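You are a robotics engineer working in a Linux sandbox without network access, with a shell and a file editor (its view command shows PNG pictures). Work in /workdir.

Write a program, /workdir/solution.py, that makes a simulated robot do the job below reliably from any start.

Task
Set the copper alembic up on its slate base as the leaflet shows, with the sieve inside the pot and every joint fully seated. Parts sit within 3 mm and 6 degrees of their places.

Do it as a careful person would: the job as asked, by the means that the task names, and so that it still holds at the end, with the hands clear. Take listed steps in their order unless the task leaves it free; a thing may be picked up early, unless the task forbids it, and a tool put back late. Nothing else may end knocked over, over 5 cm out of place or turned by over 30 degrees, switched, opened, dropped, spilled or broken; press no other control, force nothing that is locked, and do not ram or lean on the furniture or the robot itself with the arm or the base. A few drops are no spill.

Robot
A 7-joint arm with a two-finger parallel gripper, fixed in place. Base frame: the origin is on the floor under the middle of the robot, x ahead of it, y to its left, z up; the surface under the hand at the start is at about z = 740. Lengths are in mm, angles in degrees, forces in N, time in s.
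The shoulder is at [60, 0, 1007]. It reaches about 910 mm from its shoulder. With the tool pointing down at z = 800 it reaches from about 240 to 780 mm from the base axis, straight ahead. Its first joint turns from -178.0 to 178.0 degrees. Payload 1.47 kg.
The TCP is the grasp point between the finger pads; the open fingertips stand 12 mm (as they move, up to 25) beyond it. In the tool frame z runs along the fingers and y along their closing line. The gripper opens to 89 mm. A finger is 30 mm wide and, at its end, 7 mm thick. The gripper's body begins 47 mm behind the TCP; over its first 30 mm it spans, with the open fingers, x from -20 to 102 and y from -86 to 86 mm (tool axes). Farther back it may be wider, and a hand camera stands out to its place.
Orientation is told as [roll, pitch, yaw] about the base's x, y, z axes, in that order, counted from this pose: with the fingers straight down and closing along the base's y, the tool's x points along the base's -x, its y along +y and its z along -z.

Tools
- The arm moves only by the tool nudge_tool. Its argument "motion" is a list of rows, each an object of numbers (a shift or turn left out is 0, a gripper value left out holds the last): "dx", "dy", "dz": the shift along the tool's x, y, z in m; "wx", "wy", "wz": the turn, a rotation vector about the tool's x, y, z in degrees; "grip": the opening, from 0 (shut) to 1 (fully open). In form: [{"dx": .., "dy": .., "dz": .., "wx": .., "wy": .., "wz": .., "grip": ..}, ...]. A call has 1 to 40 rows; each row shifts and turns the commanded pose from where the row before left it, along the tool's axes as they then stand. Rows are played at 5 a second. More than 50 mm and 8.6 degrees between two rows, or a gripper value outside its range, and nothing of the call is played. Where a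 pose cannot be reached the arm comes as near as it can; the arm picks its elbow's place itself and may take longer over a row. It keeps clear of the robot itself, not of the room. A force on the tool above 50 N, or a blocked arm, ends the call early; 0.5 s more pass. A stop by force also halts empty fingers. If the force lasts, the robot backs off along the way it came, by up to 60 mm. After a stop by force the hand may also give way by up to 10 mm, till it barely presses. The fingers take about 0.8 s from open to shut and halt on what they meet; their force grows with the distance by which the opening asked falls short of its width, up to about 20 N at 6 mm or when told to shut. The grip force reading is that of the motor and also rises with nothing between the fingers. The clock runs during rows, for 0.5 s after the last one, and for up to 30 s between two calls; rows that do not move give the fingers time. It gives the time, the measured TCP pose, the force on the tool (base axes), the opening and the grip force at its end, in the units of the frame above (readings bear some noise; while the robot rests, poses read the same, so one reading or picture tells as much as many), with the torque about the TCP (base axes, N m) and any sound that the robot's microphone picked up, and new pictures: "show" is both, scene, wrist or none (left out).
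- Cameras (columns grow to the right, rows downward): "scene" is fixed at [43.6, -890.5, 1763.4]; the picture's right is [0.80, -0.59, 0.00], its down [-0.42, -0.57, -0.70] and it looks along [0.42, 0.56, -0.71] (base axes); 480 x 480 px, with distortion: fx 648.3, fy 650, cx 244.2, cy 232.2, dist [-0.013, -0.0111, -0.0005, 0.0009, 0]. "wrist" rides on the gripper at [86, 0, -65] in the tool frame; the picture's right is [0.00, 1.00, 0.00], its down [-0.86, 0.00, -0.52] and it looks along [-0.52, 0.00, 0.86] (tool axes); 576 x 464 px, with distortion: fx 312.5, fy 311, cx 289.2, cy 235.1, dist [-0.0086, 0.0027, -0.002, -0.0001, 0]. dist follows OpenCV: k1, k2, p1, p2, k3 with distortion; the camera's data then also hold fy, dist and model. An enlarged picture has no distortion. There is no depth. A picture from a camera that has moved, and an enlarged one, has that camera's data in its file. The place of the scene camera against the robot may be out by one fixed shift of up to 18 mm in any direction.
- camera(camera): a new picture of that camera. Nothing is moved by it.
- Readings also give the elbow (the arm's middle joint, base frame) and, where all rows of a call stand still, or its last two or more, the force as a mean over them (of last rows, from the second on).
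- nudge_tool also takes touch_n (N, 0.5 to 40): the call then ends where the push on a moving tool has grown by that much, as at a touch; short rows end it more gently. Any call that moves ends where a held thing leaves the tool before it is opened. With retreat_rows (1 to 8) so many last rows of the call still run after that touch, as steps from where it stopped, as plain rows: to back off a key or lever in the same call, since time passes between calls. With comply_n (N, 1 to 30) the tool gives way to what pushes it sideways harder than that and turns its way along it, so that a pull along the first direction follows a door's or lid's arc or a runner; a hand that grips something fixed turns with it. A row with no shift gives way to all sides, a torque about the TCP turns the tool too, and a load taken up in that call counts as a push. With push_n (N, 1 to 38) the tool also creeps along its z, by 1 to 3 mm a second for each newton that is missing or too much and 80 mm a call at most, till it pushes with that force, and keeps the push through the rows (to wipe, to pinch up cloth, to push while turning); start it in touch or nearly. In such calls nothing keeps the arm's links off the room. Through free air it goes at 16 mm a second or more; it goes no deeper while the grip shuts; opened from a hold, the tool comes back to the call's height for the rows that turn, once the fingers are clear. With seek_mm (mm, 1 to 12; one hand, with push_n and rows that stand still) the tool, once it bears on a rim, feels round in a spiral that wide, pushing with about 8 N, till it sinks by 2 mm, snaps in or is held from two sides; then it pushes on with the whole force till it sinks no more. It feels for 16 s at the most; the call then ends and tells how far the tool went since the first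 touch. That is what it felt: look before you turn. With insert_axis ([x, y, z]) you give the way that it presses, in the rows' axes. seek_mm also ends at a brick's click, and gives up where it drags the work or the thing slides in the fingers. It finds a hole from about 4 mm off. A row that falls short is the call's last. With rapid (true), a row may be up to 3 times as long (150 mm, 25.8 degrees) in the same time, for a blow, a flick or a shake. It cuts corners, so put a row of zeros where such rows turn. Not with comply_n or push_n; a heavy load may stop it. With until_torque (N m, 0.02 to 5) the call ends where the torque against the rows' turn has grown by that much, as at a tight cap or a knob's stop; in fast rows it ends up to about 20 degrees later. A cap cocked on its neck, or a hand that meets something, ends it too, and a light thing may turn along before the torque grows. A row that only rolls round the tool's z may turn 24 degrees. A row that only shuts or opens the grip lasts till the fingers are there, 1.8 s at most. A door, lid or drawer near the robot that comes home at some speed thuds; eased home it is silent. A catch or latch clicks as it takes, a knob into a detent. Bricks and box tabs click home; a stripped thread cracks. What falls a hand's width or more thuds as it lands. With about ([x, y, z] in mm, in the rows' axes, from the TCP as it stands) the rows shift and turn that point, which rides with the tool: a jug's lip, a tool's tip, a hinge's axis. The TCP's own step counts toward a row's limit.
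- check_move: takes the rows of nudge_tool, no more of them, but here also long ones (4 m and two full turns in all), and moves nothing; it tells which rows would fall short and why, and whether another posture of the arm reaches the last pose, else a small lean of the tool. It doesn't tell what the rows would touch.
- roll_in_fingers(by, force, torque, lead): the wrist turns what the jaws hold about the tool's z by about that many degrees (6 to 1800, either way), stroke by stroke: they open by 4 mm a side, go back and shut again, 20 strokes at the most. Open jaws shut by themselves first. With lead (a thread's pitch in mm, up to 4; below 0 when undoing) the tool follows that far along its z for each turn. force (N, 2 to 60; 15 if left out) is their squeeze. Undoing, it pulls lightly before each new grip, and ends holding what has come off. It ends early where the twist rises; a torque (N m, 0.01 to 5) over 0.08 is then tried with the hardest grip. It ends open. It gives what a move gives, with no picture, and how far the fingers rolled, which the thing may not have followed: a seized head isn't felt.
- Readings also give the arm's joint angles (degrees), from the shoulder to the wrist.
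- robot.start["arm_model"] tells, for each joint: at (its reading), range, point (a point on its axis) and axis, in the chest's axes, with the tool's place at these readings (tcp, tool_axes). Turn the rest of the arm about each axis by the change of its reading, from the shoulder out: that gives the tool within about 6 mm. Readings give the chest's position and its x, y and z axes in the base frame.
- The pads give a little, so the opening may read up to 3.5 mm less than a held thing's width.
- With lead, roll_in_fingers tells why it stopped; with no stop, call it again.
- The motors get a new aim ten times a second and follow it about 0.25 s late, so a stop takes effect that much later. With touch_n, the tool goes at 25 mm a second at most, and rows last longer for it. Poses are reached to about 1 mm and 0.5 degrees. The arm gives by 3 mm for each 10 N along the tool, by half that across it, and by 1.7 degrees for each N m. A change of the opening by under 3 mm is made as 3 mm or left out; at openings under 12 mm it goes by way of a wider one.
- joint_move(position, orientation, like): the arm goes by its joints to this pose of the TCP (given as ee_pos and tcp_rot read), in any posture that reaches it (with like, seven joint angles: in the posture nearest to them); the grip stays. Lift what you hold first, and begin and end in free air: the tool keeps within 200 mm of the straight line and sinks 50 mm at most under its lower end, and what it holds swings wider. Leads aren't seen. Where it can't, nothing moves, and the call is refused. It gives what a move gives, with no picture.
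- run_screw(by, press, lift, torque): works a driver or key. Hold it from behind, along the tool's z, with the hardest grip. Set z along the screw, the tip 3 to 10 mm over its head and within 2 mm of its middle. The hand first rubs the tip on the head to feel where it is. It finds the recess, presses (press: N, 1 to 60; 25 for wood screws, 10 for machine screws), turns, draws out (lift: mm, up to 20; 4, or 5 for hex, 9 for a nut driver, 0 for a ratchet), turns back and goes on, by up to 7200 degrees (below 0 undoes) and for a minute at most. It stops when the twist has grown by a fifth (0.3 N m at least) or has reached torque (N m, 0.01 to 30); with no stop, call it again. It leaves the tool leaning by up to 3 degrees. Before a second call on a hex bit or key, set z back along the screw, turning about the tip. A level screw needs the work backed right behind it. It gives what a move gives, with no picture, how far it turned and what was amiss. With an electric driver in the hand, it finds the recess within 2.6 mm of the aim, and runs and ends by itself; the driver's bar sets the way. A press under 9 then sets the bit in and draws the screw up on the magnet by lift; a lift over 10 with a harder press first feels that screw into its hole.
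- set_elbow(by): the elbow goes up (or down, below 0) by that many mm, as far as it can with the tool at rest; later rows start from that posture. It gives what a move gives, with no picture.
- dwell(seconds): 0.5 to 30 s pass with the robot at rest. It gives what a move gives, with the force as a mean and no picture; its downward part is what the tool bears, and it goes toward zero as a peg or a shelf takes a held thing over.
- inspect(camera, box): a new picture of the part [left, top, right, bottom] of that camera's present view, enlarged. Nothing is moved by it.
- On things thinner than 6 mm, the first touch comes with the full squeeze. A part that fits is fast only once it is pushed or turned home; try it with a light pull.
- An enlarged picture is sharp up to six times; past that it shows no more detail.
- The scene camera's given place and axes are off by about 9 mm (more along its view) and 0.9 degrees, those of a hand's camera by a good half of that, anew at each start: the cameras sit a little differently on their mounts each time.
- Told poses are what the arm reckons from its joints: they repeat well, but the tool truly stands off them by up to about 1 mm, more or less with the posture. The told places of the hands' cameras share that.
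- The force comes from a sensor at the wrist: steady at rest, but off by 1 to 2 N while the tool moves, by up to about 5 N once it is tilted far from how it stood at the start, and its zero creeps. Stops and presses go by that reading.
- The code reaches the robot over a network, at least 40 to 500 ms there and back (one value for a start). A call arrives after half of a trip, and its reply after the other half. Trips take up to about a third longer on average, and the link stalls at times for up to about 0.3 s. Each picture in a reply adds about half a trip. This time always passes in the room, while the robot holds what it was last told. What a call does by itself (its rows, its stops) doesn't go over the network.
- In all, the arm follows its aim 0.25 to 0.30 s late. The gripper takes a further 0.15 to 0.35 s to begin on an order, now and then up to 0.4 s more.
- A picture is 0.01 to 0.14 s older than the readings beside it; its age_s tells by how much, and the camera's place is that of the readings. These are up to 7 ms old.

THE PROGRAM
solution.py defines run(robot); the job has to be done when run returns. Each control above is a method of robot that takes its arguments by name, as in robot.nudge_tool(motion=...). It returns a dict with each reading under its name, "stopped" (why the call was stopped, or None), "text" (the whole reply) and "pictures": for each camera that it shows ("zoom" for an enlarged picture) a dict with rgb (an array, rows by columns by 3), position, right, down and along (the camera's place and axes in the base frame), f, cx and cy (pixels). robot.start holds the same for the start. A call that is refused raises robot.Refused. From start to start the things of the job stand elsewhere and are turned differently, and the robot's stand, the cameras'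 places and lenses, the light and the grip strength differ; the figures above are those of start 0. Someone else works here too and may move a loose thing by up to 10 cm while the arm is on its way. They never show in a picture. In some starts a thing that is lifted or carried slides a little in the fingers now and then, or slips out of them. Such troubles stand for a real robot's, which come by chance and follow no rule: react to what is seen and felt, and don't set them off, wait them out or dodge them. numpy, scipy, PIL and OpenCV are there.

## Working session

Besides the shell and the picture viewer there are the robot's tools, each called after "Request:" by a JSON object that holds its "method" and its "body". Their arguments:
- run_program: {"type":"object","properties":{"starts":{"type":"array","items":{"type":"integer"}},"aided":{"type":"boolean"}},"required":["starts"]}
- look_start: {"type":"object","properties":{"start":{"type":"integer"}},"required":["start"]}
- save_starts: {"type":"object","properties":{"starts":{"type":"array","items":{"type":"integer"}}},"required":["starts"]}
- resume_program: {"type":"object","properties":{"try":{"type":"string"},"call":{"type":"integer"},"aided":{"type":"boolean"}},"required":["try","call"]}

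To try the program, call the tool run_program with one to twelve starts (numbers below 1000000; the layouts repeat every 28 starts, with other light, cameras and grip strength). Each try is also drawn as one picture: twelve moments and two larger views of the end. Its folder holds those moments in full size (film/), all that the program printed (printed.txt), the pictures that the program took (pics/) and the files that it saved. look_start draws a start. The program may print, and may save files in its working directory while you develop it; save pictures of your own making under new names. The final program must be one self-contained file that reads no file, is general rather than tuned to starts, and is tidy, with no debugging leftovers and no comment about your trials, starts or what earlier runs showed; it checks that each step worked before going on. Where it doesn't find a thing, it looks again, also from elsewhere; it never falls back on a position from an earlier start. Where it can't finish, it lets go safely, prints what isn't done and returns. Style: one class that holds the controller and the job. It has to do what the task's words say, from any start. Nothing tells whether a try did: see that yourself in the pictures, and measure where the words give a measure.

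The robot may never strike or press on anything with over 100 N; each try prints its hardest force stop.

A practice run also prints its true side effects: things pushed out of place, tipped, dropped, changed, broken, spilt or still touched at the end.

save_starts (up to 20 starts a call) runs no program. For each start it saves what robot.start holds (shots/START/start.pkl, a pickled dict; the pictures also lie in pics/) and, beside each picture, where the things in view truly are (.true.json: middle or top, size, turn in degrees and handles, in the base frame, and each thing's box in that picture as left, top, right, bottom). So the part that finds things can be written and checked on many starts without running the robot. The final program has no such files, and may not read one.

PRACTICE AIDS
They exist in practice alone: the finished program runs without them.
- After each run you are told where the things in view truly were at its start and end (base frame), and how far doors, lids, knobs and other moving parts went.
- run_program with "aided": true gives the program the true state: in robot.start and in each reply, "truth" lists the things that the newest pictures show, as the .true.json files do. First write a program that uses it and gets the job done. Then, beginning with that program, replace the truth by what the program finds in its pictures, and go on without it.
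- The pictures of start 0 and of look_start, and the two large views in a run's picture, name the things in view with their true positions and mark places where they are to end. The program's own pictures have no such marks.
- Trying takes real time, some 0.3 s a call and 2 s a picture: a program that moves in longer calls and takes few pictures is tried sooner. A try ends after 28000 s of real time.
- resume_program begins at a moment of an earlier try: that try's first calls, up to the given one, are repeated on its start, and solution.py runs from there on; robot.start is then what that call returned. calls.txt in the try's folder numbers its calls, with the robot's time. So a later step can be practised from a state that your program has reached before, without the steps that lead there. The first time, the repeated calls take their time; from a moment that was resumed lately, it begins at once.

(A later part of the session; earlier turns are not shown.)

```bash
cd /workdir && sed -n 420,800p core.py
```

```text
# ---------------------------------------------------------------- pictures

def camera_frame(picture):
    pose = frame(picture["position"])
    axes = np.array([picture["right"], picture["down"], picture["along"]]).T
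    pose[:3, :3] = Rotation.from_matrix(axes).as_matrix()
    return pose


def lens_of(picture):
    return Record(focal=picture["f"], centre=np.array([picture["cx"], picture["cy"]]),
                  size=np.array(picture["rgb"].shape[1::-1]))


def pixels(view, local):
    return view.centre + view.focal * local[..., :2] / np.maximum(local[..., 2:], 1.0)


def read_at(image, where):
    """The image's values at these pixels, zero outside."""
    column, row = np.round(np.moveaxis(where, -1, 0)).astype(int)
    inside = (column >= 0) & (row >= 0) & (column < image.shape[1]) & (row < image.shape[0])
    return image[row * inside, column * inside] * inside


def colour_steps(view, where, normals, offsets, directions):
    """How much the colour changes in the directions, at these offsets along each normal."""
    def sample(shift):
        spots = where[:, None] + normals[:, None] * offsets[:, None] + shift * directions[:, None]
        return cv2.remap(view.image, spots.astype(np.float32), None, cv2.INTER_LINEAR,
                         borderMode=cv2.BORDER_REPLICATE)
    return norm(sample(0.75) - sample(-0.75), axis=2)


def commonest_colour(views):
    return np.median(np.vstack([view.image[view.clear > 0][::20] for view in views]), axis=0)


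def edge_match(view, where, normals, tolerance):
    """For each spot, how well a sharp edge runs just through it and just across its normal (0 to 1)."""
    offsets = np.linspace(-3, 3, 19) * tolerance
    across = colour_steps(view, where, normals, offsets, normals)
    along = colour_steps(view, where, normals, offsets[6:13], normals[:, ::-1] * (1, -1))
    near = across[:, 6:13]
    aligned = (near ** 2 / (near ** 2 + 12 * along ** 2 + 0.06 ** 2)).max(1)
    return aligned * (near.max(1) / (across.max(1) + 1e-6)) ** 5


def ramp(value, low, high):
    return np.clip((value - low) / (high - low), 0, 1)


def colour_maps(view, table_colour):
    """How much (0 to 255) each pixel looks like each material, judged against the colour of the table."""
    tint = view.image - table_colour
    light, warm, yellow = tint.mean(2), tint[..., 0] - tint[..., 1], tint[..., 1] - tint[..., 2]
    grey = ramp(np.hypot(warm, yellow), 0.25, 0.12)
    table = grey * ramp(light, -0.5, -0.35) * ramp(light, 0.28, 0.18)
    specks = cv2.morphologyEx(light, cv2.MORPH_BLACKHAT, np.ones((7, 7), np.uint8))
    edge = ramp(norm(cv2.morphologyEx(view.image, cv2.MORPH_GRADIENT, np.ones((3, 3), np.uint8)), axis=2), 0.08, 0.3)
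    maps = {"copper": ramp(warm, 0.12, 0.28) * ramp(warm - 0.6 * yellow, -0.05, 0.08),
            "brass": ramp(yellow, 0.15, 0.35) * ramp(0.6 * yellow - warm, -0.05, 0.08),
            "wood": ramp(yellow, 0.1, 0.2) * ramp(warm, 0.04, 0.12), "amber": ramp(yellow - warm, 0.03, 0.15),
            "red": ramp(warm - yellow, 0.15, 0.35), "blue": ramp(-yellow, 0.06, 0.2),
            "dark": grey * ramp(light, -0.25, -0.5), "white": grey * ramp(light, 0.1, 0.3),
            "pale": grey * ramp(light, -0.6, -0.35), "table": table, "other": 1 - table,
            "dotted": grey * ramp(cv2.blur(specks, (7, 7)), 0.01, 0.05),
            "edge": edge, "smooth": 1 - edge, "anything": 1}
    return {material: np.uint8(255 * shown * view.clear) for material, shown in maps.items()}


# ---------------------------------------------------------------- the job

class AlembicBuilder:
    """Moves the arm, finds the parts and puts the still together."""

    def __init__(self, robot):
        self.robot = robot
        self.held = self.held_width = self.in_hand = self.seen_in_hand = None
        start = robot.start
        self.note(start)
        self.aim = self.tool
        arm, chest = start["arm_model"], frame(start["chest position"])
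        chest[:3, :3] = np.array(start["chest axes"]).T
        self.pivots = mapped(chest, arm["point"])
        self.axles = unit(np.array(arm["axis"]) @ chest[:3, :3].T)
        self.zero_angles, self.zero_tool = np.array(arm["at"]), self.tool
        self.limits = np.array(arm["range"]) + [12, -12]
        self.limits[3] = 28, 165
        self.lens = lens_of(start["pictures"]["wrist"])
        self.mount = inv(self.tool) @ camera_frame(start["pictures"]["wrist"])
        self.skew = np.eye(4)
        self.table = TABLE_HEIGHT
        self.table_colour = None
        self.places, self.last_seen = {}, {}
        self.surveys = 0
        self.clutter = np.zeros((1, 3))
        self.done = []
        self.unrest = 0.0
        self.random = np.random.default_rng(0)

    # ------------------------------------------------------------ arm model

    def forward(self, angles):
        """Tool poses, joint points and joint axes for rows of joint angles."""
        link = np.tile(np.eye(4), (len(angles), 1, 1))
        points, axes = [], []
        for pivot, axle, change in zip(self.pivots, self.axles, (angles - self.zero_angles).T):
            points.append(link[:, :3, :3] @ pivot + link[:, :3, 3])
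            axes.append(link[:, :3, :3] @ axle)
            joint = np.tile(np.eye(4), (len(angles), 1, 1))
            joint[:, :3, :3] = Rotation.from_rotvec(np.outer(change, axle), degrees=True).as_matrix()
            joint[:, :3, 3] = pivot - joint[:, :3, :3] @ pivot
            link = link @ joint
        return link @ self.zero_tool, np.stack(points, 1), np.stack(axes, 1)

    def postures(self, goals, near=None):
        """Joint angles for tool poses, elbow up or near the given ones, and which poses they reach."""
        goals = np.array(goals)
        if near is None:
            angles = np.tile([0.0, 20, 0, 100, 0, 50, 0], (len(goals), 1))
            angles[:, 0] = bearing(goals[:, :3, 3] - 150 * goals[:, :3, 2] - self.pivots[0])
            angles[:, 6] = (angles[:, 0] - bearing(goals[:, :3, 1]) + 90) % 360 - 180
        else:
            angles = np.broadcast_to(near, (len(goals), 7))
        low, high = self.limits.T
        for step in range(32):
            angles = np.clip(angles, low, high)
            tool, points, axes = self.forward(angles)
            miss = np.c_[(goals - tool)[:, :3, 3] / 5, turn_of(goals @ inv(tool))]
            jacobian = np.concatenate([np.radians(np.cross(axes, tool[:, None, :3, 3] - points)) / 5, axes], 2)
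            pull = -0.4 * angles * [0, 0, 1, 0, 0.3, 0, 0] * (near is None and step < 22)
            free = np.ones_like(angles)
            for _ in range(2):
                part = jacobian * free[..., None]
                rest = miss - np.einsum("nj,njk->nk", pull, part)
                push = np.linalg.solve(part.transpose(0, 2, 1) @ part + 1e-3 * np.eye(6), rest[..., None])
                change = pull * free + (part @ push)[..., 0]
                free = free * ~(((angles <= low) & (change < 0)) | ((angles >= high) & (change > 0)))
            angles = angles + change / np.maximum(1, np.abs(change).max(1, keepdims=True) / 25)
        apart = norm(points[:, 5, :2] - self.pivots[0, :2], axis=1)
        return angles, (norm(miss, axis=1) < 0.15) & (apart > 190) & (points[:, 3, 2] > self.pivots[0, 2] + 40)

    def obstacles(self, but=()):
        clouds = [mapped(pose, MODELS[name].skin) for name, pose in self.places.items() if name not in but]
        return np.vstack(clouds + [self.clutter])

    def clearances(self, angles, opening, cloud, laden=False):
        """For each posture, the room round the hand, the arm and, if laden, the part in the hand."""
        boxes = hand_boxes(opening)
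        corners = np.vstack([lattice(box, 1e3) for box in boxes[2:]])
        gains = np.r_[2.5, 2.5, 1.5, 1.5, np.ones(len(boxes) - 4)]
        room, tree = [], laden and cKDTree(cloud)
        for tool, point, axis in zip(*self.forward(angles)):
            local = mapped(inv(tool), cloud)
            local = local[norm(local, axis=1) < 260]
            gaps = [box_distance(local, box).min(initial=200) * gain for box, gain in zip(boxes, gains)]
            gaps.append(2 * (mapped(tool, corners)[:, 2].min() - self.table))
            if laden:
                load = mapped(tool @ self.in_hand, PARTS[self.held].skin)
                gaps += [tree.query(load, distance_upper_bound=80)[0].min(), load[:, 2].min() - self.table]
            flange, wrist = mapped(tool, [(0, 0, -150), (0, 0, -250)])
            bulge = point[5] - 70 * axis[5]
            for a, b, radius in ((flange, wrist, 42), (wrist, point[5], 45), (point[5] + 20 * axis[5], bulge, 45),
                                 (bulge, (point[5] + point[3]) / 2 - 40 * axis[5], 48), (point[5], point[3], 55)):
                share = np.clip((cloud - a) @ (b - a) / ((b - a) @ (b - a)), 0, 1)
                gaps.append(min(norm(cloud - a - share[:, None] * (b - a), axis=1).min(), min(a[2], b[2]) - self.table) - radius)
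            room.append(min(gaps))
        return np.array(room)

    def choose(self, options, opening, cloud, laden=False, wanted=30):
        """The best of the options (cost, tool poses, tag) by its cost, reach and room, or None.

        After failed tries the costs are shaken, so that the same way isn't chosen again and again.
        """
        if not options:
            return None
        cost = np.array([option[0] for option in options]) + self.unrest * self.random.random(len(options))
        stages, able = [], True
        for poses in zip(*(option[1] for option in options)):
            angles, reached = self.postures(poses, stages[-1] if stages else None)
            stages.append(angles)
            able = able & reached
        stages = np.stack(stages, 1)
        cost += (np.abs(stages[:, 0] - self.angles) @ [0, 0, 0, 0, 0, 0, 0.02]
                 + (np.abs(stages) @ [0, 0, 0.1, 0, 0.04, 0, 0]).max(1)
                 + (np.maximum(np.abs(stages[..., 6]) - 135, 0) * 0.2
                    + np.maximum(45 - stages[..., 3], 0) * 0.6
                    + np.maximum(15 - np.abs(stages[..., 5]), 0) * 0.4).max(1))
        best = None
        for index in np.argsort(cost):
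            if able[index] and (best is None or cost[index] < best.cost):
                room = self.clearances(stages[index], opening, cloud, laden).min()
                total = cost[index] + 0.08 * max(wanted - room, 0) ** 2
                if room > 2 and (best is None or total < best.cost):
                    best = Record(cost=total, poses=options[index][1], tag=options[index][2],
                                  angles=stages[index], room=room)
        return best

    # ------------------------------------------------------------ moving

    def note(self, reply):
        self.tool = frame(reply["ee_pos"]) @ frame(
            turn=Rotation.from_euler("xyz", reply["tcp_rot"], degrees=True).as_rotvec(degrees=True)) @ TOOL_DOWN
        self.angles, self.force = np.array(reply["joint angles"]), np.array(reply["force"])
        self.opening, self.stopped = reply["grip_width"], reply["stopped"]
        if self.held and self.opening < 2.5:
            self.last_seen[self.held], self.held = self.tool[:3, 3], None

    def play(self, poses, lag=5.0, **options):
        """Takes the tool through the poses, a row each. False if that ended early."""
        for first in range(0, len(poses), 40):
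            rows = []
            for pose in poses[first:first + 40]:
                step = inv(self.aim) @ pose
                rows.append(dict(zip(("dx", "dy", "dz", "wx", "wy", "wz"),
                                     np.r_[step[:3, 3] / 1000, turn_of(step)].tolist())))
                self.aim = pose
            self.note(self.robot.nudge_tool(motion=rows, **options))
            miss = inv(self.aim) @ self.tool
            if self.stopped or norm(miss[:3, 3]) > lag or norm(turn_of(miss)) > 0.4 * lag:
                self.aim = self.tool
                self.feel_load()
                return False
        return True

    def feel_load(self):
        """Gives fingers that are closing further the time to show whether they still hold their part."""
        if self.held and (self.opening < self.held_width - 3.5 or "left the tool" in (self.stopped or "")):
            stopped = self.stopped
            self.note(self.robot.dwell(seconds=1.5))
            self.stopped = stopped

    def slide(self, goal, pace=15.0, **options):
        """A straight move at that many mm a row."""
        step = inv(self.aim) @ goal
        count = int(max(norm(step[:3, 3]) / pace, norm(turn_of(step)) / 4) + 1)
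        shares = np.arange(1, count + 1) / count
        if "touch_n" not in options:
            shares = np.r_[shares[0] / 3, shares[:-1], 1 - 0.3 / count, 1, 1]
        return self.play([self.aim @ frame(step[:3, 3] * s, turn_of(step) * s) for s in shares], **options)

    def settle(self, goal):
        """Corrects the aim until the tool reads the goal."""
        for _ in range(3):
            miss = inv(self.tool) @ goal
            if norm(miss[:3, 3]) < 0.7 and norm(turn_of(miss)) < 0.4:
                return
            self.play([self.aim @ frame(0.7 * miss[:3, 3], 0.7 * turn_of(miss))] * 2)
            self.aim = goal

    def grip(self, opening):
        self.note(self.robot.nudge_tool(motion=[{"grip": float(np.clip(opening / FULL_OPENING, 0, 1))}]))
        self.note(self.robot.dwell(seconds=0.5))

    def route(self, target):
        """Postures from here to the target: straight if there is room, else over the things."""
        cloud, laden = self.obstacles(), self.held is not None
        ends = np.array([self.angles, target])
        needed = min(30, 0.8 * self.clearances(ends, self.opening, cloud, laden).min())
        best = (-np.inf, ends)
        for rise in (0, 50, 100, 150, 200, 260, 320):
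            corners = [ends[0]]
            tools = self.forward(ends)[0]
            level = tools[:, 2, 3].min() + rise
            for tool, angles in zip(tools, ends):
                if tool[2, 3] < level - 1:
                    inward = unit((self.pivots[0] - tool[:3, 3]) * [1, 1, 0])
                    lifted = [frame(inward * pull + UP * (level - tool[2, 3])) @ tool for pull in (0, 30, 60, 100, 150, -50)]
                    found, reached = self.postures(lifted, angles)
                    corners += list(found[reached][:1])
            corners = np.array(corners + [ends[1]])
            path = np.vstack([np.linspace(a, b, int(np.abs(b - a)[:6].max() / 2.5 + abs(b - a)[6] / 15) + 2)
                              for a, b in zip(corners, corners[1:])])
            room = self.clearances(path, self.opening, cloud, laden).min()
            if room > best[0]:
                best = room, corners
            if room >= needed:
                break
        return best

    def travel(self, goal, target):
        """Brings the tool to the goal and the arm into the target posture, clear of everything."""
        room, corners = self.route(target)
        if room < 1:
            return False
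        for a, b in zip(corners, corners[1:]):
            probe = self.forward(np.linspace(a, b, 21))[0]
            steps = inv(probe[:-1]) @ probe[1:]
            count = int(max(norm(steps[:, :3, 3], axis=1).max() / 1.4, norm(turn_of(steps), axis=1).max() / 0.26)) + 3
            shares = np.r_[0, np.cumsum(np.minimum(np.minimum(np.arange(count), np.arange(count)[::-1]) + 1, 3))]
            shares = shares[1:] / shares[-1]
            poses = self.forward(a + shares[:, None] * (b - a))[0]
            if not self.play(poses, lag=12) and (self.stopped or not self.swing(poses[-1], b)):
                return False
        if np.abs(self.angles - target).max() > 15 and not self.swing(goal, target):
            if self.stopped or self.clearances([self.angles], self.opening, self.obstacles())[0] < min(room, 10):
                return False
        return self.slide(goal)

    def swing(self, goal, target):
        """Goes to the goal by the joints."""
        orientation = Rotation.from_matrix((goal @ TOOL_DOWN)[:3, :3]).as_euler("xyz", degrees=True)
        try:
            self.note(self.robot.joint_move(position=goal[:3, 3].tolist(), orientation=orientation.tolist(),
                                            like=target.tolist()))
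        except self.robot.Refused:
            return False
        self.aim = self.tool if self.stopped else goal
        return not self.stopped

    # ------------------------------------------------------------ seeing

    def view_from(self, tool, lens):
        """What a camera with this lens would have in sight: where the fingers and their load hide things."""
        view = Record(told=tool @ self.mount, focal=lens.focal, centre=lens.centre,
                      clear=np.pad(np.ones(lens.size[::-1] - 8, np.float32), 4),
                      load=self.held and (self.held, tool @ self.in_hand))
        for box in hand_boxes(self.opening)[:6]:
            corners = pixels(view, mapped(inv(self.mount @ self.skew), lattice(box, 1e3)))
            cv2.fillConvexPoly(view.clear, cv2.convexHull(corners.astype(np.int32)), 0)
        return view

    def snap(self, points=None, margin=8.0):
        """A picture by the hand camera, enlarged round the points if some are given."""
        low, high = np.zeros(2), self.lens.size
        if points is not None:
            local = mapped(inv(self.tool @ self.mount @ self.skew), points)
            spots = pixels(self.lens, local)
            half = np.ptp(spots, axis=0) / 2 + margin * self.lens.focal / local[:, 2].mean()
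            half = self.lens.size / 2 * np.clip((2 * half / self.lens.size).max(), 0.2, 1)
            middle = np.clip((spots.min(0) + spots.max(0)) / 2, half, self.lens.size - half)
            low, high = middle - half, middle + half
        box = [int(round(value)) for value in (*low, *high)]
        picture = self.robot.inspect(camera="wrist", box=box)["pictures"]["zoom"]
        view = self.view_from(self.tool, lens_of(picture))
        view.told = camera_frame(picture)
        view.image = cv2.GaussianBlur(np.log(picture["rgb"].astype(np.float32) + 25), (0, 0), 1.0)
        return view

    def go_to_best(self, options, wanted=30):
        """Takes the tool to the best of the (cost, pose) options."""
        plan = self.choose([(cost, [pose], None) for cost, pose in options], self.opening, self.obstacles(),
                           self.held is not None, wanted)
        return plan is not None and self.travel(plan.poses[0], plan.angles[0])

    def aimed(self, point, distance, turn):
        """The tool pose, turned so from pointing down, that has the point in front of the camera."""
        sight = mapped(self.mount @ self.skew, (0, -0.1 * distance, distance))
        return frame(point) @ turn @ TOOL_DOWN @ frame(-sight)

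    def look_down(self, point, distance):
        """A whole picture of the point from as nearly straight above as the arm allows."""
        options = [(0.5 * abs(pitch - 26) + 0.2 * more, self.aimed(point, distance + more, spin(yaw) @ tilt(pitch)))
                   for yaw, pitch, more in itertools.product(range(0, 360, 20), (-15, 0, 13, 26, 40, 55), (0, 90))]
        return [self.snap()] if self.go_to_best(options, wanted=45) else []

    def look_from_sides(self, points):
        """Two pictures enlarged round the points, from opposite sides."""
        middle, views = (points.min(0) + points.max(0)) / 2, []
        for side in (90, 270):
            options = [(0.3 * abs(more) + 0.4 * pitch + 0.1 * distance,
                        self.aimed(middle, distance, spin(bearing(middle) + side + more) @ tilt(pitch)))
                       for more, pitch, distance in itertools.product(range(-75, 76, 25), (-5, 10, 26), (260, 360))]
            if self.go_to_best(options, wanted=45):
                views.append(self.snap(points, 12))
        return views

    def look_closely(self, name, spot, tool):
        """Takes the tool, turned as given, to where the camera looks down on a spot of a thing unhindered."""
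        back = unit(-(tool @ self.mount)[:3, 2] * (1, 1, 0))
        camera = (tool @ self.mount @ self.skew)[:3, 3]
        sights = []
        for behind, aside, above in itertools.product((-10, 25, 60, 120), (0, -30, 30, -65, 65), (130, 170, 220)):
            shift = behind * back + aside * np.cross(UP, back) + above * UP
            pose = frame(spot + shift - camera) @ tool
            shown = self.edges_in(name, self.places[name], self.view_from(pose, self.lens))[0]
            sights.append(((norm(shown - spot, axis=1) < 45).sum(), 0.2 * np.hypot(behind, aside) + 0.1 * above, pose))
        most = max(count for count, _, _ in sights) + 1
        return self.go_to_best([(cost - 60 * count / most, pose) for count, cost, pose in sights if count > 0.4 * most])
```

```bash
cd /workdir && sed -n 800,1180p core.py
```

```text
        return self.go_to_best([(cost - 60 * count / most, pose) for count, cost, pose in sights if count > 0.4 * most])

    def edges_in(self, name, pose, view):
        """The edges of a thing that show in a view: places, pixels, normals and the image's pull on them."""
        camera = view.told @ self.skew
        points, tangents = outline(MODELS[name], mapped(inv(pose), camera[:3, 3]))
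        points, tangents = mapped(pose, points), tangents @ pose[:3, :3].T
        keep = read_at(view.clear, pixels(view, mapped(inv(camera), points))) > 0
        for other, place in [*self.places.items(), *([view.load] if view.load else [])]:
            if other != name and other in PARTS and norm(place[:3, 3] - pose[:3, 3]) < 200:
                keep[keep] = ~hidden(PARTS[other], mapped(inv(place), points[keep]), mapped(inv(place), camera[:3, 3]))
        points, tangents = points[keep], tangents[keep]
        local = mapped(inv(camera), points)
        where = pixels(view, local)
        along = unit(pixels(view, mapped(inv(camera), points + 0.1 * tangents)) - where)
        normals = np.c_[along[:, 1], -along[:, 0]]
        slope = np.c_[normals, -(normals * local[:, :2]).sum(1) / local[:, 2]] * view.focal / local[:, 2:]
        return points, where, normals, slope @ camera[:3, :3].T

    def fit(self, name, pose, views, slack, about=None, reach=4.0, mount_slack=(0,) * 6):
        """Moves a pose till the thing's edges lie on the pictures' edges; gives it and how well they do.

        slack tells how far the pose may be out, as shifts and turns in the frame `about`; mount_slack
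        tells the same of the camera's mount, which is then corrected too.
        """
        about = frame(pose[:3, 3]) if about is None else about
        spread = np.r_[slack, mount_slack].astype(float)
        free, total = spread > 0, np.zeros(12)
        offsets = np.linspace(-2, 2, 41)
        for level in (1, 0.5, 0.25, 0.12, 0, 0):
            rows, strength = [], []
            for view in views:
                points, where, normals, slope = self.edges_in(name, pose, view)
                if len(points) < 10:
                    continue
                width = max(level * reach * norm(slope, axis=1).mean(), 2.0)
                blocks = []
                for sign, hinge in ((1, about), (-1, view.told @ self.skew)):
                    pull = sign * slope @ hinge[:3, :3] / width
                    blocks += [pull, np.radians(np.cross(mapped(inv(hinge), points), pull))]
                rows.append(np.hstack(blocks)[:, free])
                fine = int(width / 8) + 1
                power = colour_steps(view, where, normals, np.linspace(-2, 2, 40 * fine + 1) * width, normals) ** 2
                strength.append(ndimage.maximum_filter1d(power / (power + 0.15 ** 2), fine, axis=1)[:, ::fine])
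            if not rows:
                return pose, 0.0
            rows, strength = np.vstack(rows), np.vstack(strength)
            prior, drift = np.diag(spread[free] ** -2.0), total[free]
            scatter = np.linalg.cholesky(inv(rows.T @ rows / len(rows) * 2 * free.sum() + prior))
            guesses = self.random.normal(size=(1500 if level else 1, free.sum())) @ scatter.T
            guesses[0] = 0
            some = np.arange(0, len(rows), len(rows) // 1200 + 1)
            cells = np.clip(guesses @ rows[some].T * 10 + 20.5, 0, 40).astype(int)
            merit = ndimage.gaussian_filter1d(strength, 1.0, axis=1)[some, cells].mean(1)
            change = guesses[np.argmax(merit - 0.004 * (((guesses + drift) / spread[free]) ** 2).sum(1))]
            for _ in range(12):
                share = strength ** 2 * np.exp(-0.5 * ((offsets - (rows @ change)[:, None]) / (0.25 if level else 0.5)) ** 2)
                mass = share.sum(1) + 1e-9
                weighted = rows.T * (mass / (mass + 1.0)) * 0.5
                change = np.linalg.solve(weighted @ rows + prior, weighted @ (share @ offsets / mass) - prior @ drift)
            step = np.zeros(12)
            step[free] = change
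            total += step
            move = about @ frame(step[:3], step[3:6]) @ inv(about)
            pose, about, self.skew = move @ pose, move @ about, self.skew @ frame(step[6:9], step[9:])
        return pose, self.support(name, pose, views)

    def support(self, name, pose, views):
        """The share of a thing's edges that the views bear out; it is low if they do so in one direction only."""
        matches, slopes = [np.zeros(10)], [circle(0.6, 0)]
        for view in views:
            _, where, normals, slope = self.edges_in(name, pose, view)
            if len(where):
                matches.append(edge_match(view, where, normals, max(0.55, 0.3 * norm(slope, axis=1).mean())))
                slopes.append(unit(slope))
        matches, weights = np.concatenate(matches), (np.vstack(slopes) @ circle(1, 0, 24).T) ** 2
        return min(matches.mean(), 1.5 * (matches @ weights / weights.sum(0)).min())

    # ------------------------------------------------------------ finding

    def floor(self, points):
        """The height of the table under the points, or of what stands flat on it there."""
        heights = np.full(points.shape[:-1], self.table)
        for name, height in (("slate", 14), ("rest", 30)):
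            if name in self.places:
                local = mapped(inv(self.places[name]), points)
                heights[box_distance(local[..., :2], MODELS[name].bounds[:4]) < 0] += height
        return heights

    def ground(self, origin, area):
        """A grid of points on the floor of the area (x0, x1, y0, y1)."""
        grid = np.meshgrid(np.arange(*area[:2], CELL), np.arange(*area[2:], CELL), 0)
        points = mapped(origin, np.concatenate(grid, -1))
        points[..., 2] = self.floor(points)
        return points

    def colour_layers(self, views, ground):
        """Gives layer(level): for each material, how well (0 to 255) the views agree on it so many cells up."""
        maps = [colour_maps(view, self.table_colour) for view in views]

        @functools.cache
        def layer(level):
            sums = collections.defaultdict(lambda: np.zeros(ground.shape[:2], np.float32))
            for view, shown in zip(views, maps):
                where = pixels(view, mapped(inv(view.told @ self.skew), ground + UP * CELL * level))
                where = cv2.convertMaps(np.float32(where), None, cv2.CV_16SC2)
                for material, image in shown.items():
                    sums[material] += cv2.remap(image, *where, cv2.INTER_LINEAR)
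            return {material: np.uint8(255 * total / (sums["anything"] + 128)) for material, total in sums.items()}
        return layer

    def resting(self, name, layer, ground, origin):
        """The poses on the ground at which a thing's colours show, each with its score."""
        model, peaks = MODELS[name], []
        for pose in (spin(yaw) @ pose for pose in attitudes(name) for yaw in headings(name, pose)):
            score, colours = 1.0, model.colours if lean(pose) < 20 else getattr(model, "fallen", model.colours)
            for material, points in colours:
                cells = np.round(mapped(pose, points) / CELL).astype(int)
                shifted = [np.roll(layer(z)[material], (-y, -x), (0, 1)) for x, y, z in cells]
                score *= np.mean(shifted, axis=0, dtype=np.float32) / 255
            score = cv2.GaussianBlur(score ** (1 / len(colours)), (0, 0), 0.6)
            for y, x in np.argwhere((score > 0.3) & (score == cv2.dilate(score, np.ones((9, 9))))):
                peaks.append((score[y, x] * likelihood(name, pose), ground[y, x], pose))
        peaks.sort(key=lambda peak: -peak[0])
        return [(score, frame(spot - origin[:3, 3]) @ origin @ pose) for score, spot, pose in peaks[:3000]]

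    def tumbled(self, name, layer, ground, origin):
        """The poses of any attitude at which a part's colours show: random ones, bettered step by step."""
        model = PARTS[name]
        corner = frame((ground[0, 0] - origin[:3, 3]) * (1, 1, 0)) @ origin
        floor = ground[..., 2] - corner[2, 3]
        space = ground[:, :, None] + UP * CELL * np.arange(40)[:, None]
        volumes = [np.stack([layer(level)[material] for level in range(40)], -1) for material, _ in model.colours]
        filled = np.argwhere(volumes[0] > 150)
        known = cKDTree(self.obstacles(but=["slate", "rest"])).query(space[tuple(filled.T)])[0] < 14
        volumes[0][tuple(filled[known].T)] = 0
        seeds = mapped(inv(corner), space[tuple(filled[~known].T)])
        if not len(seeds):
            return []

        def scores(turns, places):
            total = 0
            for volume, (_, points) in zip(volumes, model.colours):
                spots = (points - model.middle) @ turns.as_matrix().transpose(0, 2, 1) + places[:, None]
                x, y = (np.clip(np.round(spots[..., k] / CELL), 0, floor.shape[1 - k] - 1).astype(int) for k in (0, 1))
                level = np.round((spots[..., 2] - floor[y, x]) / CELL).astype(int)
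                total += (volume[y, x, level % 40] * (level % 40 == level)).sum(1)
            return total / 255 / sum(len(points) for _, points in model.colours)

        turns = Rotation.random(60000, self.random)
        places = self.random.choice(seeds, 60000) - turns.apply(
            self.random.choice(model.colours[0][1], 60000) - model.middle)
        keep = np.argsort(-scores(turns, places))[:500]
        for stride in np.geomspace(10, 1, 16):
            parents = np.repeat(keep, 30)
            steps = self.random.normal(0, stride, (len(parents), 6)) * self.random.random((len(parents), 1))
            steps[::30] = 0
            turns = turns[parents] * Rotation.from_rotvec(steps[:, 3:] * (4, 1.5, 1.5), degrees=True)
            places = places[parents] + steps[:, :3]
            merit = scores(turns, places)
            keep = merit.reshape(-1, 30).argmax(1) + np.arange(0, len(parents), 30)
        return [(merit[k], corner @ frame(places[k], turns[k].as_rotvec(degrees=True)) @ frame(-model.middle))
                for k in keep[np.argsort(-merit[keep])] if merit[k] > 0.4]

    def candidates(self, name, layer, ground, origin):
        """The poses at which a thing may be, each with a score; those to be tried first come first."""
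        found = (self.tumbled if name == "neck" else self.resting)(name, layer, ground, origin)
        if name in IN_REST and "rest" in self.places and not (name == "neck" and name in self.last_seen):
            found.insert(0, (0.6, self.places["rest"] @ IN_REST[name]))
        if name in self.last_seen and set(bearers(name)) <= {"slate", *self.done}:
            found.insert(0, (0.6, self.home(name).poses[0]))
        return found

    def near_seat(self, name, pose):
        return name in PARTS and norm(mapped(self.places["slate"], PARTS[name].seat) - pose[:3, 3]) < 15

    def taken(self, name, pose):
        """Whether something known stands where this pose puts the thing."""
        if name == "rest" or self.near_seat(name, pose):
            return False
        model = MODELS[name]
        for other, place in self.places.items():
            middle, known = mapped(inv(place) @ pose, model.middle), MODELS[other]
            if other == "leaflet":
                if box_distance(middle, known.bounds) < 0:
                    return True
            elif other not in ("slate", "rest"):
                near = 0.4 * (np.ptp(model.skin, axis=0).min() + np.ptp(known.skin, axis=0).min())
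                if norm(middle - known.middle) < near or norm(known.skin - middle, axis=1).min() < 6:
                    return True
        return False

    def showing(self, name, pose, views):
        """The views that have a good part of a thing in sight."""
        points = mapped(pose, MODELS[name].skin)
        return [view for view in views if read_at(view.clear, pixels(
            view, mapped(inv(view.told @ self.skew), points))).mean() > (0.15 if name == "leaflet" else 0.6)]

    def verify(self, name, pose, views):
        """Fits a rough pose to the views; gives the fitted pose and its support."""
        roll = 100 if name == "coil" else 4 * (name in ANGULAR)
        slack = (4, 4, 4, 6, 6, roll) if 0.1 < lean(pose) < 179.9 else (4, 4, 8 * (name == "slate"), 0, 0, roll)
        return self.fit(name, pose, self.showing(name, pose, views), slack, pose @ frame(MODELS[name].middle), 7)

    def examine(self, name, pose, views):
        """Fits a pose to enlarged views, letting the part be tilted or propped up if that fits clearly better."""
        pose, support = self.verify(name, pose, views)
        for slack in (4, 10):
            roll = slack * (name in ("coil", "neck"))
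            other, gain = self.fit(name, pose, views, (3, 3, slack / 2, slack, slack, roll),
                                   pose @ frame(MODELS[name].middle), slack)
            if gain > support + 0.08:
                pose, support = other, gain
        return pose, support

    def try_out(self, name, queue, trials, views):
        """Fits the next candidates of a queue for as long as one of them might beat the thing's best trial."""
        own = [trial for trial in trials if trial.name == name]
        while (queue and sum(trial.queue is queue for trial in own) < 8
               and all(trial.merit < 0.62 * queue[0][0] for trial in own)):
            colour, rough = queue.pop(0)
            if not any(alike(name, rough, trial.rough) for trial in own) and not self.taken(name, rough):
                pose, support = self.verify(name, rough, views)
                doubtful = name in self.last_seen or colour * support < 0.24 and name not in LARGE
                own.append(Record(name=name, queue=queue, rough=rough, pose=pose, colour=colour,
                                  merit=colour * support, doubtful=doubtful))
                trials.append(own[-1])

    def settle_doubt(self, best, trials, candidates):
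        """Takes a close look at the spot of a trial and judges everything that might lie there by it."""
        spot = middle_of(best.name, best.pose)
        near = [trial for trial in trials if norm(middle_of(trial.name, trial.pose) - spot) < 30]
        for colour, rough in candidates:
            if len(near) < 12 and norm(middle_of(best.name, rough) - spot) < 20 and not any(
                    trial.name == best.name and alike(best.name, rough, trial.rough) for trial in near):
                near.append(Record(name=best.name, queue=None, rough=rough, pose=rough, colour=colour))
                trials.append(near[-1])
        views = self.look_from_sides(skin_of(best.name, best.pose))
        for trial in near:
            trial.pose, support = self.examine(trial.name, trial.pose, views)
            trial.merit, trial.doubtful = trial.colour ** 0.5 * support * (support > SEEN), False

    def search(self, names, views, origin, area=WORK_AREA):
        """Looks for the things in the views and notes where they are, the surest first."""
        ground = self.ground(origin, area)
        layer = self.colour_layers(views, ground)
        candidates = {name: self.candidates(name, layer, ground, origin) for name in names}
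        waiting = {name: [[(colour, pose) for colour, pose in found if (lean(pose) < 20) == upright]
                          for upright in (True, False)] for name, found in candidates.items()}
        trials = []
        while waiting:
            trials = [trial for trial in trials if trial.name in waiting and not self.taken(trial.name, trial.pose)]
            for name, queues in waiting.items():
                for queue in queues:
                    self.try_out(name, queue, trials, views)
            best = max(trials, key=lambda trial: trial.merit, default=None)
            if best is None or best.merit < 0.1:
                return
            if best.doubtful:
                self.settle_doubt(best, trials, candidates[best.name])
            else:
                self.places[best.name] = best.pose
                self.found(best, trials)
                del waiting[best.name]

    def found(self, best, trials):
        pass

    def find_clutter(self, views):
        """Notes whatever else stands up from the table."""
        ground = self.ground(self.places["slate"], (WORK_AREA[0], 340, -170, 300))
        layer = self.colour_layers(views, ground)
        known = np.vstack([mapped(pose, MODELS[name].skin) for name, pose in self.places.items()])
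        unknown = cKDTree(known[:, :2]).query(ground[..., :2])[0] > 16
        cloud = [np.zeros((1, 3))]
        for level in range(7, 40, 4):
            filled = np.uint8((layer(level)["table"] < 25) & (layer(level)["other"] > 165) & unknown)
            unknown = cv2.dilate(cv2.erode(filled, np.ones((3, 3))), np.ones((5, 5))) > 0
            cloud.append(ground[::2, ::2][unknown[::2, ::2]] + UP * CELL * (level + 2))
        self.clutter = np.vstack(cloud)

    def find_slate(self):
        """Turns the elbow up and looks over the table from high above until the slate shows."""
        goal = frame((400, 100, self.tool[2, 3] + 80)) @ spin(195) @ TOOL_DOWN
        self.swing(goal, self.postures([goal])[0][0])
        for azimuth in (15, -25, 55, -5, 35, -50, 80):
            spot = mapped(spin(azimuth), (560, 0, self.table))
            views = self.look_down(spot, 450)
            if views:
                self.table_colour = commonest_colour(views)
                self.search(["slate"], views, frame(spot), (-330, 330, -420, 420))
                if "slate" in self.places and self.calibrate():
                    return True
                self.places.pop("slate", None)
        return False

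    def calibrate(self):
        """Measures the slate and the camera's mount together, from pictures taken all round."""
        slate, self.skew = self.places["slate"], np.eye(4)
        away = bearing(slate[:3, 3])
        views = []
        for yaw, pitch, roll, distance in ((180, 26, 0, 300), (180, 0, 0, 230), (240, 10, 25, 260), (290, 0, 0, 240),
                                           (180, 50, 0, 260), (120, 10, -25, 260), (70, 0, 0, 240)):
            turns = [(abs(more), spin(away + yaw + more) @ tilt(pitch, roll)) for more in (0, -20, 20, -40, 40)]
            if self.go_to_best([(cost, self.aimed(slate[:3, 3] + 14 * UP, distance, turn)) for cost, turn in turns]):
                views.append(self.snap(mapped(slate, MODELS["slate"].skin), 25))
        views += self.look_over([(-190, 0), (190, 0)], 370)
        sightings = [(view, *self.fit("slate", slate, [view], (12, 12, 10, 0, 0, 2), reach=20)) for view in views]
        good = [(view, pose) for view, pose, support in sightings if support > SEEN]
        if len(good) < 4:
            return False
        terms = np.vstack([np.c_[np.eye(3), -view.told[:3, :3]] for view, _ in good])
        answer = np.linalg.lstsq(terms, np.ravel([pose[:3, 3] for _, pose in good]), rcond=None)[0]
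        slate, self.skew = good[0][1], frame(answer[3:])
        slate[:3, 3] = answer[:3]
        level = abs(slate[2, 3] - TABLE_HEIGHT) < 5
        if level:
            slate[2, 3] = TABLE_HEIGHT
        for reach in (6, 3, 1.5):
            slate, support = self.fit("slate", slate, views, (3, 3, 0 if level else 3, 0, 0, 1), reach=reach,
                                      mount_slack=(3, 3, 3, 0.7, 0.7, 0.7))
        self.places["slate"], self.table = slate, slate[2, 3]
        return support > SEEN

    def look_over(self, spots, distance):
        """Whole pictures from above these spots of the slate's frame, each survey shifting them a little."""
        shift = np.array([[0, 0], [-60, 25], [45, -30]])[self.surveys % 3]
        spots = mapped(self.places["slate"], np.c_[spots + shift, np.zeros(len(spots))])
        return [view for spot in spots for view in self.look_down(spot, distance)]

    def missing(self, models):
        return [name for name in models if name not in self.places and name != self.held]

    def survey(self):
        """Looks over the whole work area, first from high up, and finds whatever is missing."""
        views = self.look_over([(-400, 0), (-170, 70), (60, 70), (280, 0)], 430)
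        self.table_colour = commonest_colour(views)
        self.search(self.missing(["rest", "leaflet"]), views, self.places["slate"])
        views += self.look_over([(x, -110) for x in (310, 130, -50, -230, -410)], 310)
        if "leaflet" in self.places:
            views += self.look_over([(x, 110) for x in (-410, -230, -50, 130, 310)], 310)
        self.review(views)
        self.search(self.missing(MODELS), views, self.places["slate"])
        self.find_clutter(views)
        self.surveys += 1

    def review(self, views):
        """Forgets the loose parts that the views don't show where they were, and names them."""
        gone = []
        for name in [name for name in PARTS if name in self.places and name not in self.done]:
            shown = self.showing(name, self.places[name], views)
            if shown and self.fit(name, self.places[name], shown, (2, 2, 0, 0, 0, 0))[1] < 0.22:
                self.forget(name)
                gone.append(name)
        return gone

    def sharpen(self, name, spot=None, slack=3.0):
        """Measures where a thing stands from a picture enlarged round it, or round a spot of it."""
        pose, model = self.places[name], MODELS[name]
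        points = mapped(pose, model.skin)
        if name in FIXTURES:
            points = points[norm(points - spot, axis=1) < 45]
        view = self.snap(points, 6 + slack)
        turn = slack if name == "neck" or 20 < lean(pose) < 160 else 0
        about = frame(mapped(pose, model.middle))
        seen, support = self.fit(name, pose, [view], (slack, slack, 0, 0, 0, turn), about, 1.5 * slack)
        if support < (0.22 if norm((seen - pose)[:3, 3]) < 2.5 else SEEN):
            return False
        self.places[name] = seen
        return True

    def is_home(self, name):
        """Whether two close looks show a part upright on its seat."""
        seat = self.places[name]
        pose, support = self.examine(name, seat, self.look_from_sides(skin_of(name, seat)))
        return support > 0.25 and norm(middle_of(name, pose) - middle_of(name, seat)) < 4 and lean(pose) < 6

    def check_towers(self):
        """Sees that each tower's top is in place; where it isn't, counts it as undone and looks at the next."""
        for side in (HEAT, COOL):
            for name in [name for name in reversed(self.done) if PARTS[name].seat[0] in (side, 0)]:
```

```bash
cd /workdir && sed -n 1180,1550p core.py
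```

```text
            for name in [name for name in reversed(self.done) if PARTS[name].seat[0] in (side, 0)]:
                if self.is_home(name):
                    break
                self.done.remove(name)
                self.forget(name)

    def forget(self, name):
        self.last_seen[name] = middle_of(name, self.places.pop(name))

    def look_again(self):
        """Looks for the parts that aren't where they were: round about, then everywhere."""
        for name in self.missing(self.last_seen):
            if name not in self.places:
                x, y, _ = mapped(inv(self.places["slate"]), self.last_seen[name])
                views = self.look_over(np.array([(70, -50), (70, 40), (-70, 40), (-70, -50)]) + (x, y), 310)
                self.review(views)
                self.search(self.missing(PARTS), views, self.places["slate"], (x - 240, x + 240, y - 240, y + 240))
        if self.missing(PARTS):
            self.survey()

    # ------------------------------------------------------------ planning

    def home(self, name):
        """The poses in which a part is home, going by where its bearers were seen."""
        part = PARTS[name]
        pose = self.places["slate"] @ frame(part.seat)
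        mouths = [mapped(self.places[below], mouth(below, name)) for below in part.on if below in self.done]
        if len(mouths) == 2:
            pose[:3, :3] = spin(bearing(mouths[1] - mouths[0]))[:3, :3]
        if mouths:
            pose[:2, 3] = np.mean(mouths, axis=0)[:2]
        poses = [pose] if name == "neck" else [pose @ spin(yaw) for yaw in range(0, 360, 15)]
        return Record(poses=poses, on=part.on, below=bearers(name), depth=part.depth, joint=part.joint,
                      grips=part.grips[:1])

    def clear_spot(self, name):
        """A spot on the table with room round it, within easy reach."""
        spots = mapped(self.places["slate"], lattice((-360, 240, -120, -20, 0, 0), 20))
        room = cKDTree(self.obstacles(but=[name])[:, :2]).query(spots[:, :2])[0]
        return spots[np.argmax(np.minimum(room, 130) - 0.2 * np.abs(norm(spots[:, :2], axis=1) - 500))]

    def berths(self, name):
        """The ways in which a part can wait where it is easy to take, the best first."""
        part = PARTS[name]
        rolls, compass = [spin(yaw) for yaw in range(0, 360, 15)], [spin(yaw) for yaw in range(0, 360, 90)]
        if name in ("neck", "thermometer") and "rest" in self.places:
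            seat = self.places["rest"] @ IN_REST[name]
            if name == "neck":
                yield Record(poses=[seat], on=[], below=[], depth=20, joint=30, grips=part.grips)
            else:
                yield Record(poses=[seat @ roll for roll in rolls], on=["rest"], below=["rest"], depth=20, joint=10,
                             grips=part.grips)
        if name == "neck":  # flat with the side up that faces the robot, or leaning so that it sinks down that way
            ways = [[set_on_table(name, turn @ tilt(slope) @ roll @ tilt(0, -90)) for turn in compass for roll in rolls]
                    for slope in (0, 45, 60, 75)]
        else:
            poses = [pose for pose in attitudes(name) if lean(pose) < 140]
            poses[1:1] = [set_on_table(name, tilt(slant)) for slant in getattr(part, "tipped", ())]
            ways = [[turn @ pose @ roll for turn in compass[:1 if lean(pose) < 1 or name == "coil" else 4]
                     for roll in rolls] for pose in poses]
        spot = frame(self.clear_spot(name)) @ spin(bearing(-self.places["slate"][:3, 1]))
        for poses in ways:
            yield Record(poses=[spot @ pose for pose in poses], on=[], below=[], depth=10, joint=10, grips=part.grips)

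    def holds(self, name, grips, pitch):
        """The grips with this pitch that suit the way in which a part stands or lies."""
        pose = self.places[name]
        yaws = np.arange(0, 360, 15)
        if name == "neck" and lean(pose) < 10:
            return [hold(*grips, yaw, pitch) for yaw in (0, 180)]
        if name == "neck":
            holds = [Record(tool=tool, width=grips[1]) for tool in (tube_holds(pitch) if abs(pitch) < 50 else [])]
        elif lean(pose) > 160:
            return [foot_hold(PARTS[name], yaw, pitch) for yaw in yaws]
        else:
            if lean(pose) > 20:
                yaws = bearing(pose[2, :3]) + np.array([0, -18, 18, 180, 162, 198])
            holds = [hold(*grips, yaw, pitch) for yaw in yaws]
        for grip in holds:
            shallower = np.clip(0.5 - self.finger_room(pose @ grip.tool, grip.width), 0, min(8, grip.width / 2))
            grip.tool = inv(pose) @ raised(pose @ grip.tool, shallower)
        return holds

    def finger_room(self, tool, width):
        """How much lower the fingertips may go before they are too near the floor."""
        tips = mapped(tool, fingertips(width))
        return (tips[:, 2] - self.floor(tips)).min() - min(4, width / 5)

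    def plan_taking(self, name, grips, target):
        """Poses above, at and after the best of the grips, or None."""
        pose, rise, beneath = self.places[name], LIFT, []
        if self.near_seat(name, pose):
            rise, beneath = LIFT + PARTS[name].depth, bearers(name)
        options = []
        for grip in grips:
            grasp = pose @ grip.tool
            if lean(grasp) > 118 and self.finger_room(grasp, grip.width) > 0:
                back = 55 + max(skin_of(name, pose)[:, 2].max() - grasp[2, 3], 0)
                poses = [grasp @ frame((0, 0, -back)), grasp, raised(grasp, rise)]
                cost = 0.3 * (180 - lean(grasp)) + 30 * abs(grasp[2, 1])
                if len(target.poses) == 1:
                    poses.append(target.poses[0] @ grip.tool)
                    cost += 25 * (grip.tool[0, 0] > 0) + 0.2 * abs(grip.tool[0, 3]) + 20 * (1 - abs(grip.tool[1, 1]))
                options.append((cost, poses, grip))
        return options and self.choose(options, grips[0].width + GAPE, self.obstacles(but=[name, *beneath]))

    def plan_setting(self, name, target, in_hand, width):
        """Poses above, at and after the target, or None."""
        goals = [seat @ inv(in_hand) for seat in target.poses]
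        upmost = max(map(lean, goals))
        options = [(0.3 * (upmost - lean(goal)), [raised(goal, target.depth + HOVER), goal, raised(goal, 60)], index)
                   for index, goal in enumerate(goals) if self.finger_room(goal, width) > 0]
        return self.choose(options, width + GAPE, self.obstacles(but=[name, *target.below]))

    def plan(self, name, target):
        """The way to take a part that also lets it be set on the target, or None."""
        slant = lean(self.places[name]) * (name != "neck")
        slant = 180 - slant if slant > 160 else slant
        best = None
        for pitch in sorted(PITCHES, key=lambda pitch: abs(abs(pitch) - slant)):
            for grips in target.grips:
                extra = 10 * (pitch > 70) + 25 * (abs(pitch) > 110)
                if best and best.cost < extra + 0.3 * abs(abs(pitch) - slant):
                    continue
                taking = self.plan_taking(name, self.holds(name, grips, pitch), target)
                setting = taking and self.plan_setting(name, target, inv(taking.tag.tool), taking.tag.width)
                if setting:
                    taking.cost += extra + setting.cost
                    best = taking if best is None or taking.cost < best.cost else best
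        return best

    def hemmed_in(self):
        """The loose parts that will be hard to take when their turn comes, the towers being in the way."""
        now, names = dict(self.places), []
        for name in itertools.chain(*STEPS):
            if name in self.places and name not in self.done and name != "neck":
                plan = self.plan(name, self.home(name))
                if plan is None or plan.room < TIGHT:
                    names.append((name, plan.room if plan else 0))
            self.places[name] = self.home(name).poses[0]
        self.places = now
        return names

    # ------------------------------------------------------------ handling

    def take(self, name, plan):
        """Grips a part and lifts it. False if it isn't in the hand afterwards."""
        grip = plan.tag
        self.grip(grip.width + GAPE)
        top = middle_of(name, self.places[name]) * (1, 1, 0) + UP * skin_of(name, self.places[name])[:, 2].max()
        if not self.look_closely(name, top, plan.poses[1]) or not self.sharpen(name):
            return False
        grasp = self.places[name] @ grip.tool
        above = grasp @ inv(plan.poses[1]) @ plan.poses[0]
        if not self.travel(above, plan.angles[0]) or not self.is_at(name, self.places[name]):
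            return False
        if self.slide(grasp, pace=3, touch_n=5):
            self.settle(grasp)
            if self.is_at(name, self.places[name]):
                self.grip(0)
                if abs(self.opening - grip.width + 1) < 4:
                    return self.lift(name, grip, (plan.poses[2] - plan.poses[1])[2, 3])
                self.grip(grip.width + GAPE)
        self.slide(above, pace=8)
        return False

    def is_at(self, name, pose):
        """Whether a picture shows the part at this pose."""
        middle = mapped(pose, PARTS[name].middle)
        view = self.snap(mapped(pose, PARTS[name].skin))
        seen, support = self.fit(name, pose, [view], (2, 2, 1, 1, 1, 1), frame(middle))
        return support > 0.25 and norm(mapped(seen, PARTS[name].middle) - middle) < 4

    def lift(self, name, grip, rise):
        """Notes how the part sits between the pads, which have centred and squared it, and lifts it."""
        pose = inv(self.tool) @ self.places.pop(name)
        pose = frame(turn=np.degrees(np.cross((pose @ grip.tool)[:3, 1], (0, 1, 0)))) @ pose
        pose[1, 3] -= (pose @ grip.tool)[1, 3]
        self.held, self.held_width, self.in_hand, self.seen_in_hand = name, grip.width, pose, pose
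        view = self.snap(skin_of(name, self.tool @ pose))
        self.seen_in_hand = self.fit_in_hand(view, (1, 0.5, 1, 0.4, 1, 0.4))[0]
        self.slide(raised(self.aim, rise), pace=6)
        return self.held is not None

    def fit_in_hand(self, view, slack):
        """How the part is seen to sit in the hand; slack is told about the pads, with z as near down as may be."""
        down = np.degrees(np.arctan2(-self.tool[2, 0], -self.tool[2, 2]))
        pads = self.tool @ frame((0, 0, fingertip(self.held_width) - 8), (0, down, 0))
        pose, support = self.fit(self.held, self.tool @ self.seen_in_hand, [view], slack, pads, 2.5 * max(slack[:3]))
        return inv(self.tool) @ pose, support

    def follow_slide(self):
        """Takes into account how far the part has slid in the fingers, if it clearly has."""
        seen = self.seen_in_hand
        view = self.snap(skin_of(self.held, self.tool @ seen), 12)
        best = self.support(self.held, self.tool @ seen, [view])
        for down, aside, gain in ((1.5, 0, 0.05), (4, 0, 0.05), (9, 0, 0.05), (2, 2, 0.12), (8, 8, 0.12)):
            pose, support = self.fit_in_hand(view, (aside, 0, down, 0, 1.5 * aside, 0))
            if support > best + gain:
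                seen, best = pose, support
        self.in_hand, self.seen_in_hand = seen @ inv(self.seen_in_hand) @ self.in_hand, seen

    def lower(self, goal):
        """Lowers the tool by touch till it sinks no more; gives how far above the goal that is."""
        force = 5
        while force < 12 and self.held:
            height = self.tool[2, 3]
            untouched = self.slide(raised(self.aim, goal[2, 3] - 6 - self.aim[2, 3]), pace=1.2, touch_n=force)
            if untouched or self.tool[2, 3] < goal[2, 3] + 1:
                break
            force += 4 * (height - self.tool[2, 3] < 0.7)
        return self.tool[2, 3] - goal[2, 3]

    def sight_bearers(self, name, target, tool):
        """Measures what a part is to be set on, part in hand. False if that isn't where it was."""
        for below in target.on:
            spot = mapped(self.places[below], mouth(below, name))
            if self.look_closely(below, spot, tool) and self.held and not self.sharpen(below, spot, 2):
                return False
        return self.held is not None

    def insert(self, seat, target, angles):
        """Lowers the part in the hand onto the seat. True if it is felt to be home, else it is drawn out again."""
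        if not self.travel(raised(seat @ inv(self.in_hand), target.depth + HOVER), angles) or not self.held:
            return False
        self.follow_slide()
        goal = seat @ inv(self.in_hand)
        if self.slide(raised(goal, target.depth + 5), pace=3, touch_n=5):
            self.settle(raised(goal, target.depth + 5))
            if -5 < self.lower(goal) < target.joint / 2 and self.held:
                return True
        self.slide(raised(self.aim, goal[2, 3] + target.depth + HOVER + 5 - self.aim[2, 3]), pace=4)
        return False

    def put(self, name, where):
        """Sets the part in the hand on its seat and lets go once it is felt to be home."""
        for offset in ((0, 0), (0, 0), (1.7, 0), (-1.7, 0), (0, 1.7), (0, -1.7)):
            if not self.held:
                break
            self.follow_slide()
            target = where()
            plan = self.plan_setting(name, target, self.in_hand, self.held_width)
            if plan is None or not (any(offset) or self.sight_bearers(name, target, plan.poses[1])):
                break
            seat = frame((*offset, 0)) @ where().poses[plan.tag]
            if self.insert(seat, target, plan.angles[0]):
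                return self.let_go(name, seat)
        return False

    def let_go(self, name, seat):
        """Opens the fingers, draws the hand off and sees that the part stays on its seat."""
        self.places[name], self.held = seat, None
        self.grip(self.held_width + GAPE)
        self.slide(raised(self.aim, 60), pace=8)
        self.grip(FULL_OPENING)
        if self.sharpen(name, slack=2) and norm((self.places[name] - seat)[:3, 3]) < 3:
            return True
        self.places[name] = seat
        return lean(seat) < 20 and self.is_home(name)

    def set_down(self):
        """Gets rid of the part in the hand: on a berth, or else by touch on a clear spot of the table."""
        name = self.held
        for target in self.berths(name):
            self.put(name, lambda: target)
        if self.held:
            spot = frame(self.clear_spot(name) + 120 * UP)
            relative = frame(-middle_of(name, self.tool @ self.in_hand)) @ self.tool
            self.go_to_best([(0.1 * abs(yaw), spot @ spin(yaw) @ relative) for yaw in range(-180, 180, 30)])
            self.slide(raised(self.aim, self.table - self.aim[2, 3]), pace=4, touch_n=4)
            self.last_seen[name], self.held = self.tool[:3, 3], None
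            self.grip(self.held_width + GAPE)

    def set_aside(self, name, room=0):
        """Moves a part to where it is easy to take, if there is more room for that than given."""
        for target in self.berths(name):
            plan = self.plan(name, target)
            if plan and plan.room > room + 3:
                moved = self.take(name, plan) and self.put(name, lambda: target)
                if not moved:
                    self.recover(name)
                return True
        return False

    def make_room(self, name):
        """Moves a loose part that stands close to this one out of the way."""
        def distance(other):
            return norm(middle_of(other, self.places[other]) - middle_of(name, self.places[name]))

        others = [other for other in self.places if other in PARTS and other not in (name, "neck", *self.done)]
        return any(self.set_aside(other) for other in sorted(others, key=distance) if distance(other) < 130)

    def recover(self, name):
        """After a mishap with a part: frees the hand and finds out anew how things stand."""
        if self.held:
            self.set_down()
        self.slide(raised(self.aim, np.clip(self.table + 330 - self.aim[2, 3], 0, 80)), pace=6, touch_n=8)
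        self.grip(FULL_OPENING)
        if name in self.places:
            self.forget(name)
        self.check_towers()
        self.look_again()

    # ------------------------------------------------------------ the steps

    def due(self):
        """The parts that the first unfinished step of the leaflet still lacks."""
        lacking = [[name for name in step if name not in self.done] for step in STEPS]
        return next(filter(None, lacking), [])

    def way_of(self, name):
        """A spot on a loose part's way to the slate."""
        return 0.7 * middle_of(name, self.places[name]) + 0.3 * self.places["slate"][:3, 3]

    def install(self, name, elsewhere):
        """Does the next thing that brings a part nearer to being home; if told so, it first moves it elsewhere."""
        if name not in self.places or self.review(self.look_down(self.way_of(name), 430)):
            self.look_again()
        if name not in self.places:
            return
        plan = self.plan(name, self.home(name))
        room = plan.room if plan and not elsewhere else 0
        if room < TIGHT and self.set_aside(name, room):
            return
        if plan is None:
            if not self.make_room(name):
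                self.recover(name)
        elif self.take(name, plan) and self.put(name, lambda: self.home(name)):
            self.done.append(name)
        else:
            self.recover(name)

    def difficulty(self, name):
        plan = name in self.places and self.plan(name, self.home(name))
        return plan.cost if plan else np.inf

    def prepare(self):
        """Finds everything, and moves what would be hemmed in later. False if there is no slate."""
        if not self.find_slate():
            return False
        self.survey()
        for name, room in self.hemmed_in():
            if name in self.places:
                self.set_aside(name, room)
        return True

    def assemble(self):
        tries = collections.Counter()
        while names := [name for name in self.due() if tries[name] < TRIES]:
            name = min(names, key=self.difficulty)
            self.unrest = 8.0 * max(tries[name] - 1, 0)
            tries[name] += 1
            self.install(name, elsewhere=tries[name] == TRIES // 2)
            if not self.due():
                self.check_towers()

    def build(self):
        try:
            if self.prepare():
                self.assemble()
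        except self.robot.Refused as refusal:
            print(f"The robot refused a move: {refusal}")
            if self.held:
                self.set_down()
            self.slide(raised(self.tool, 80), pace=6, touch_n=8)
        missing = [name for name in PARTS if name not in self.done]
        print("Not set up: " + ", ".join(missing) if missing else "The alembic is set up.")


def run(robot):
    AlembicBuilder(robot).build()
```

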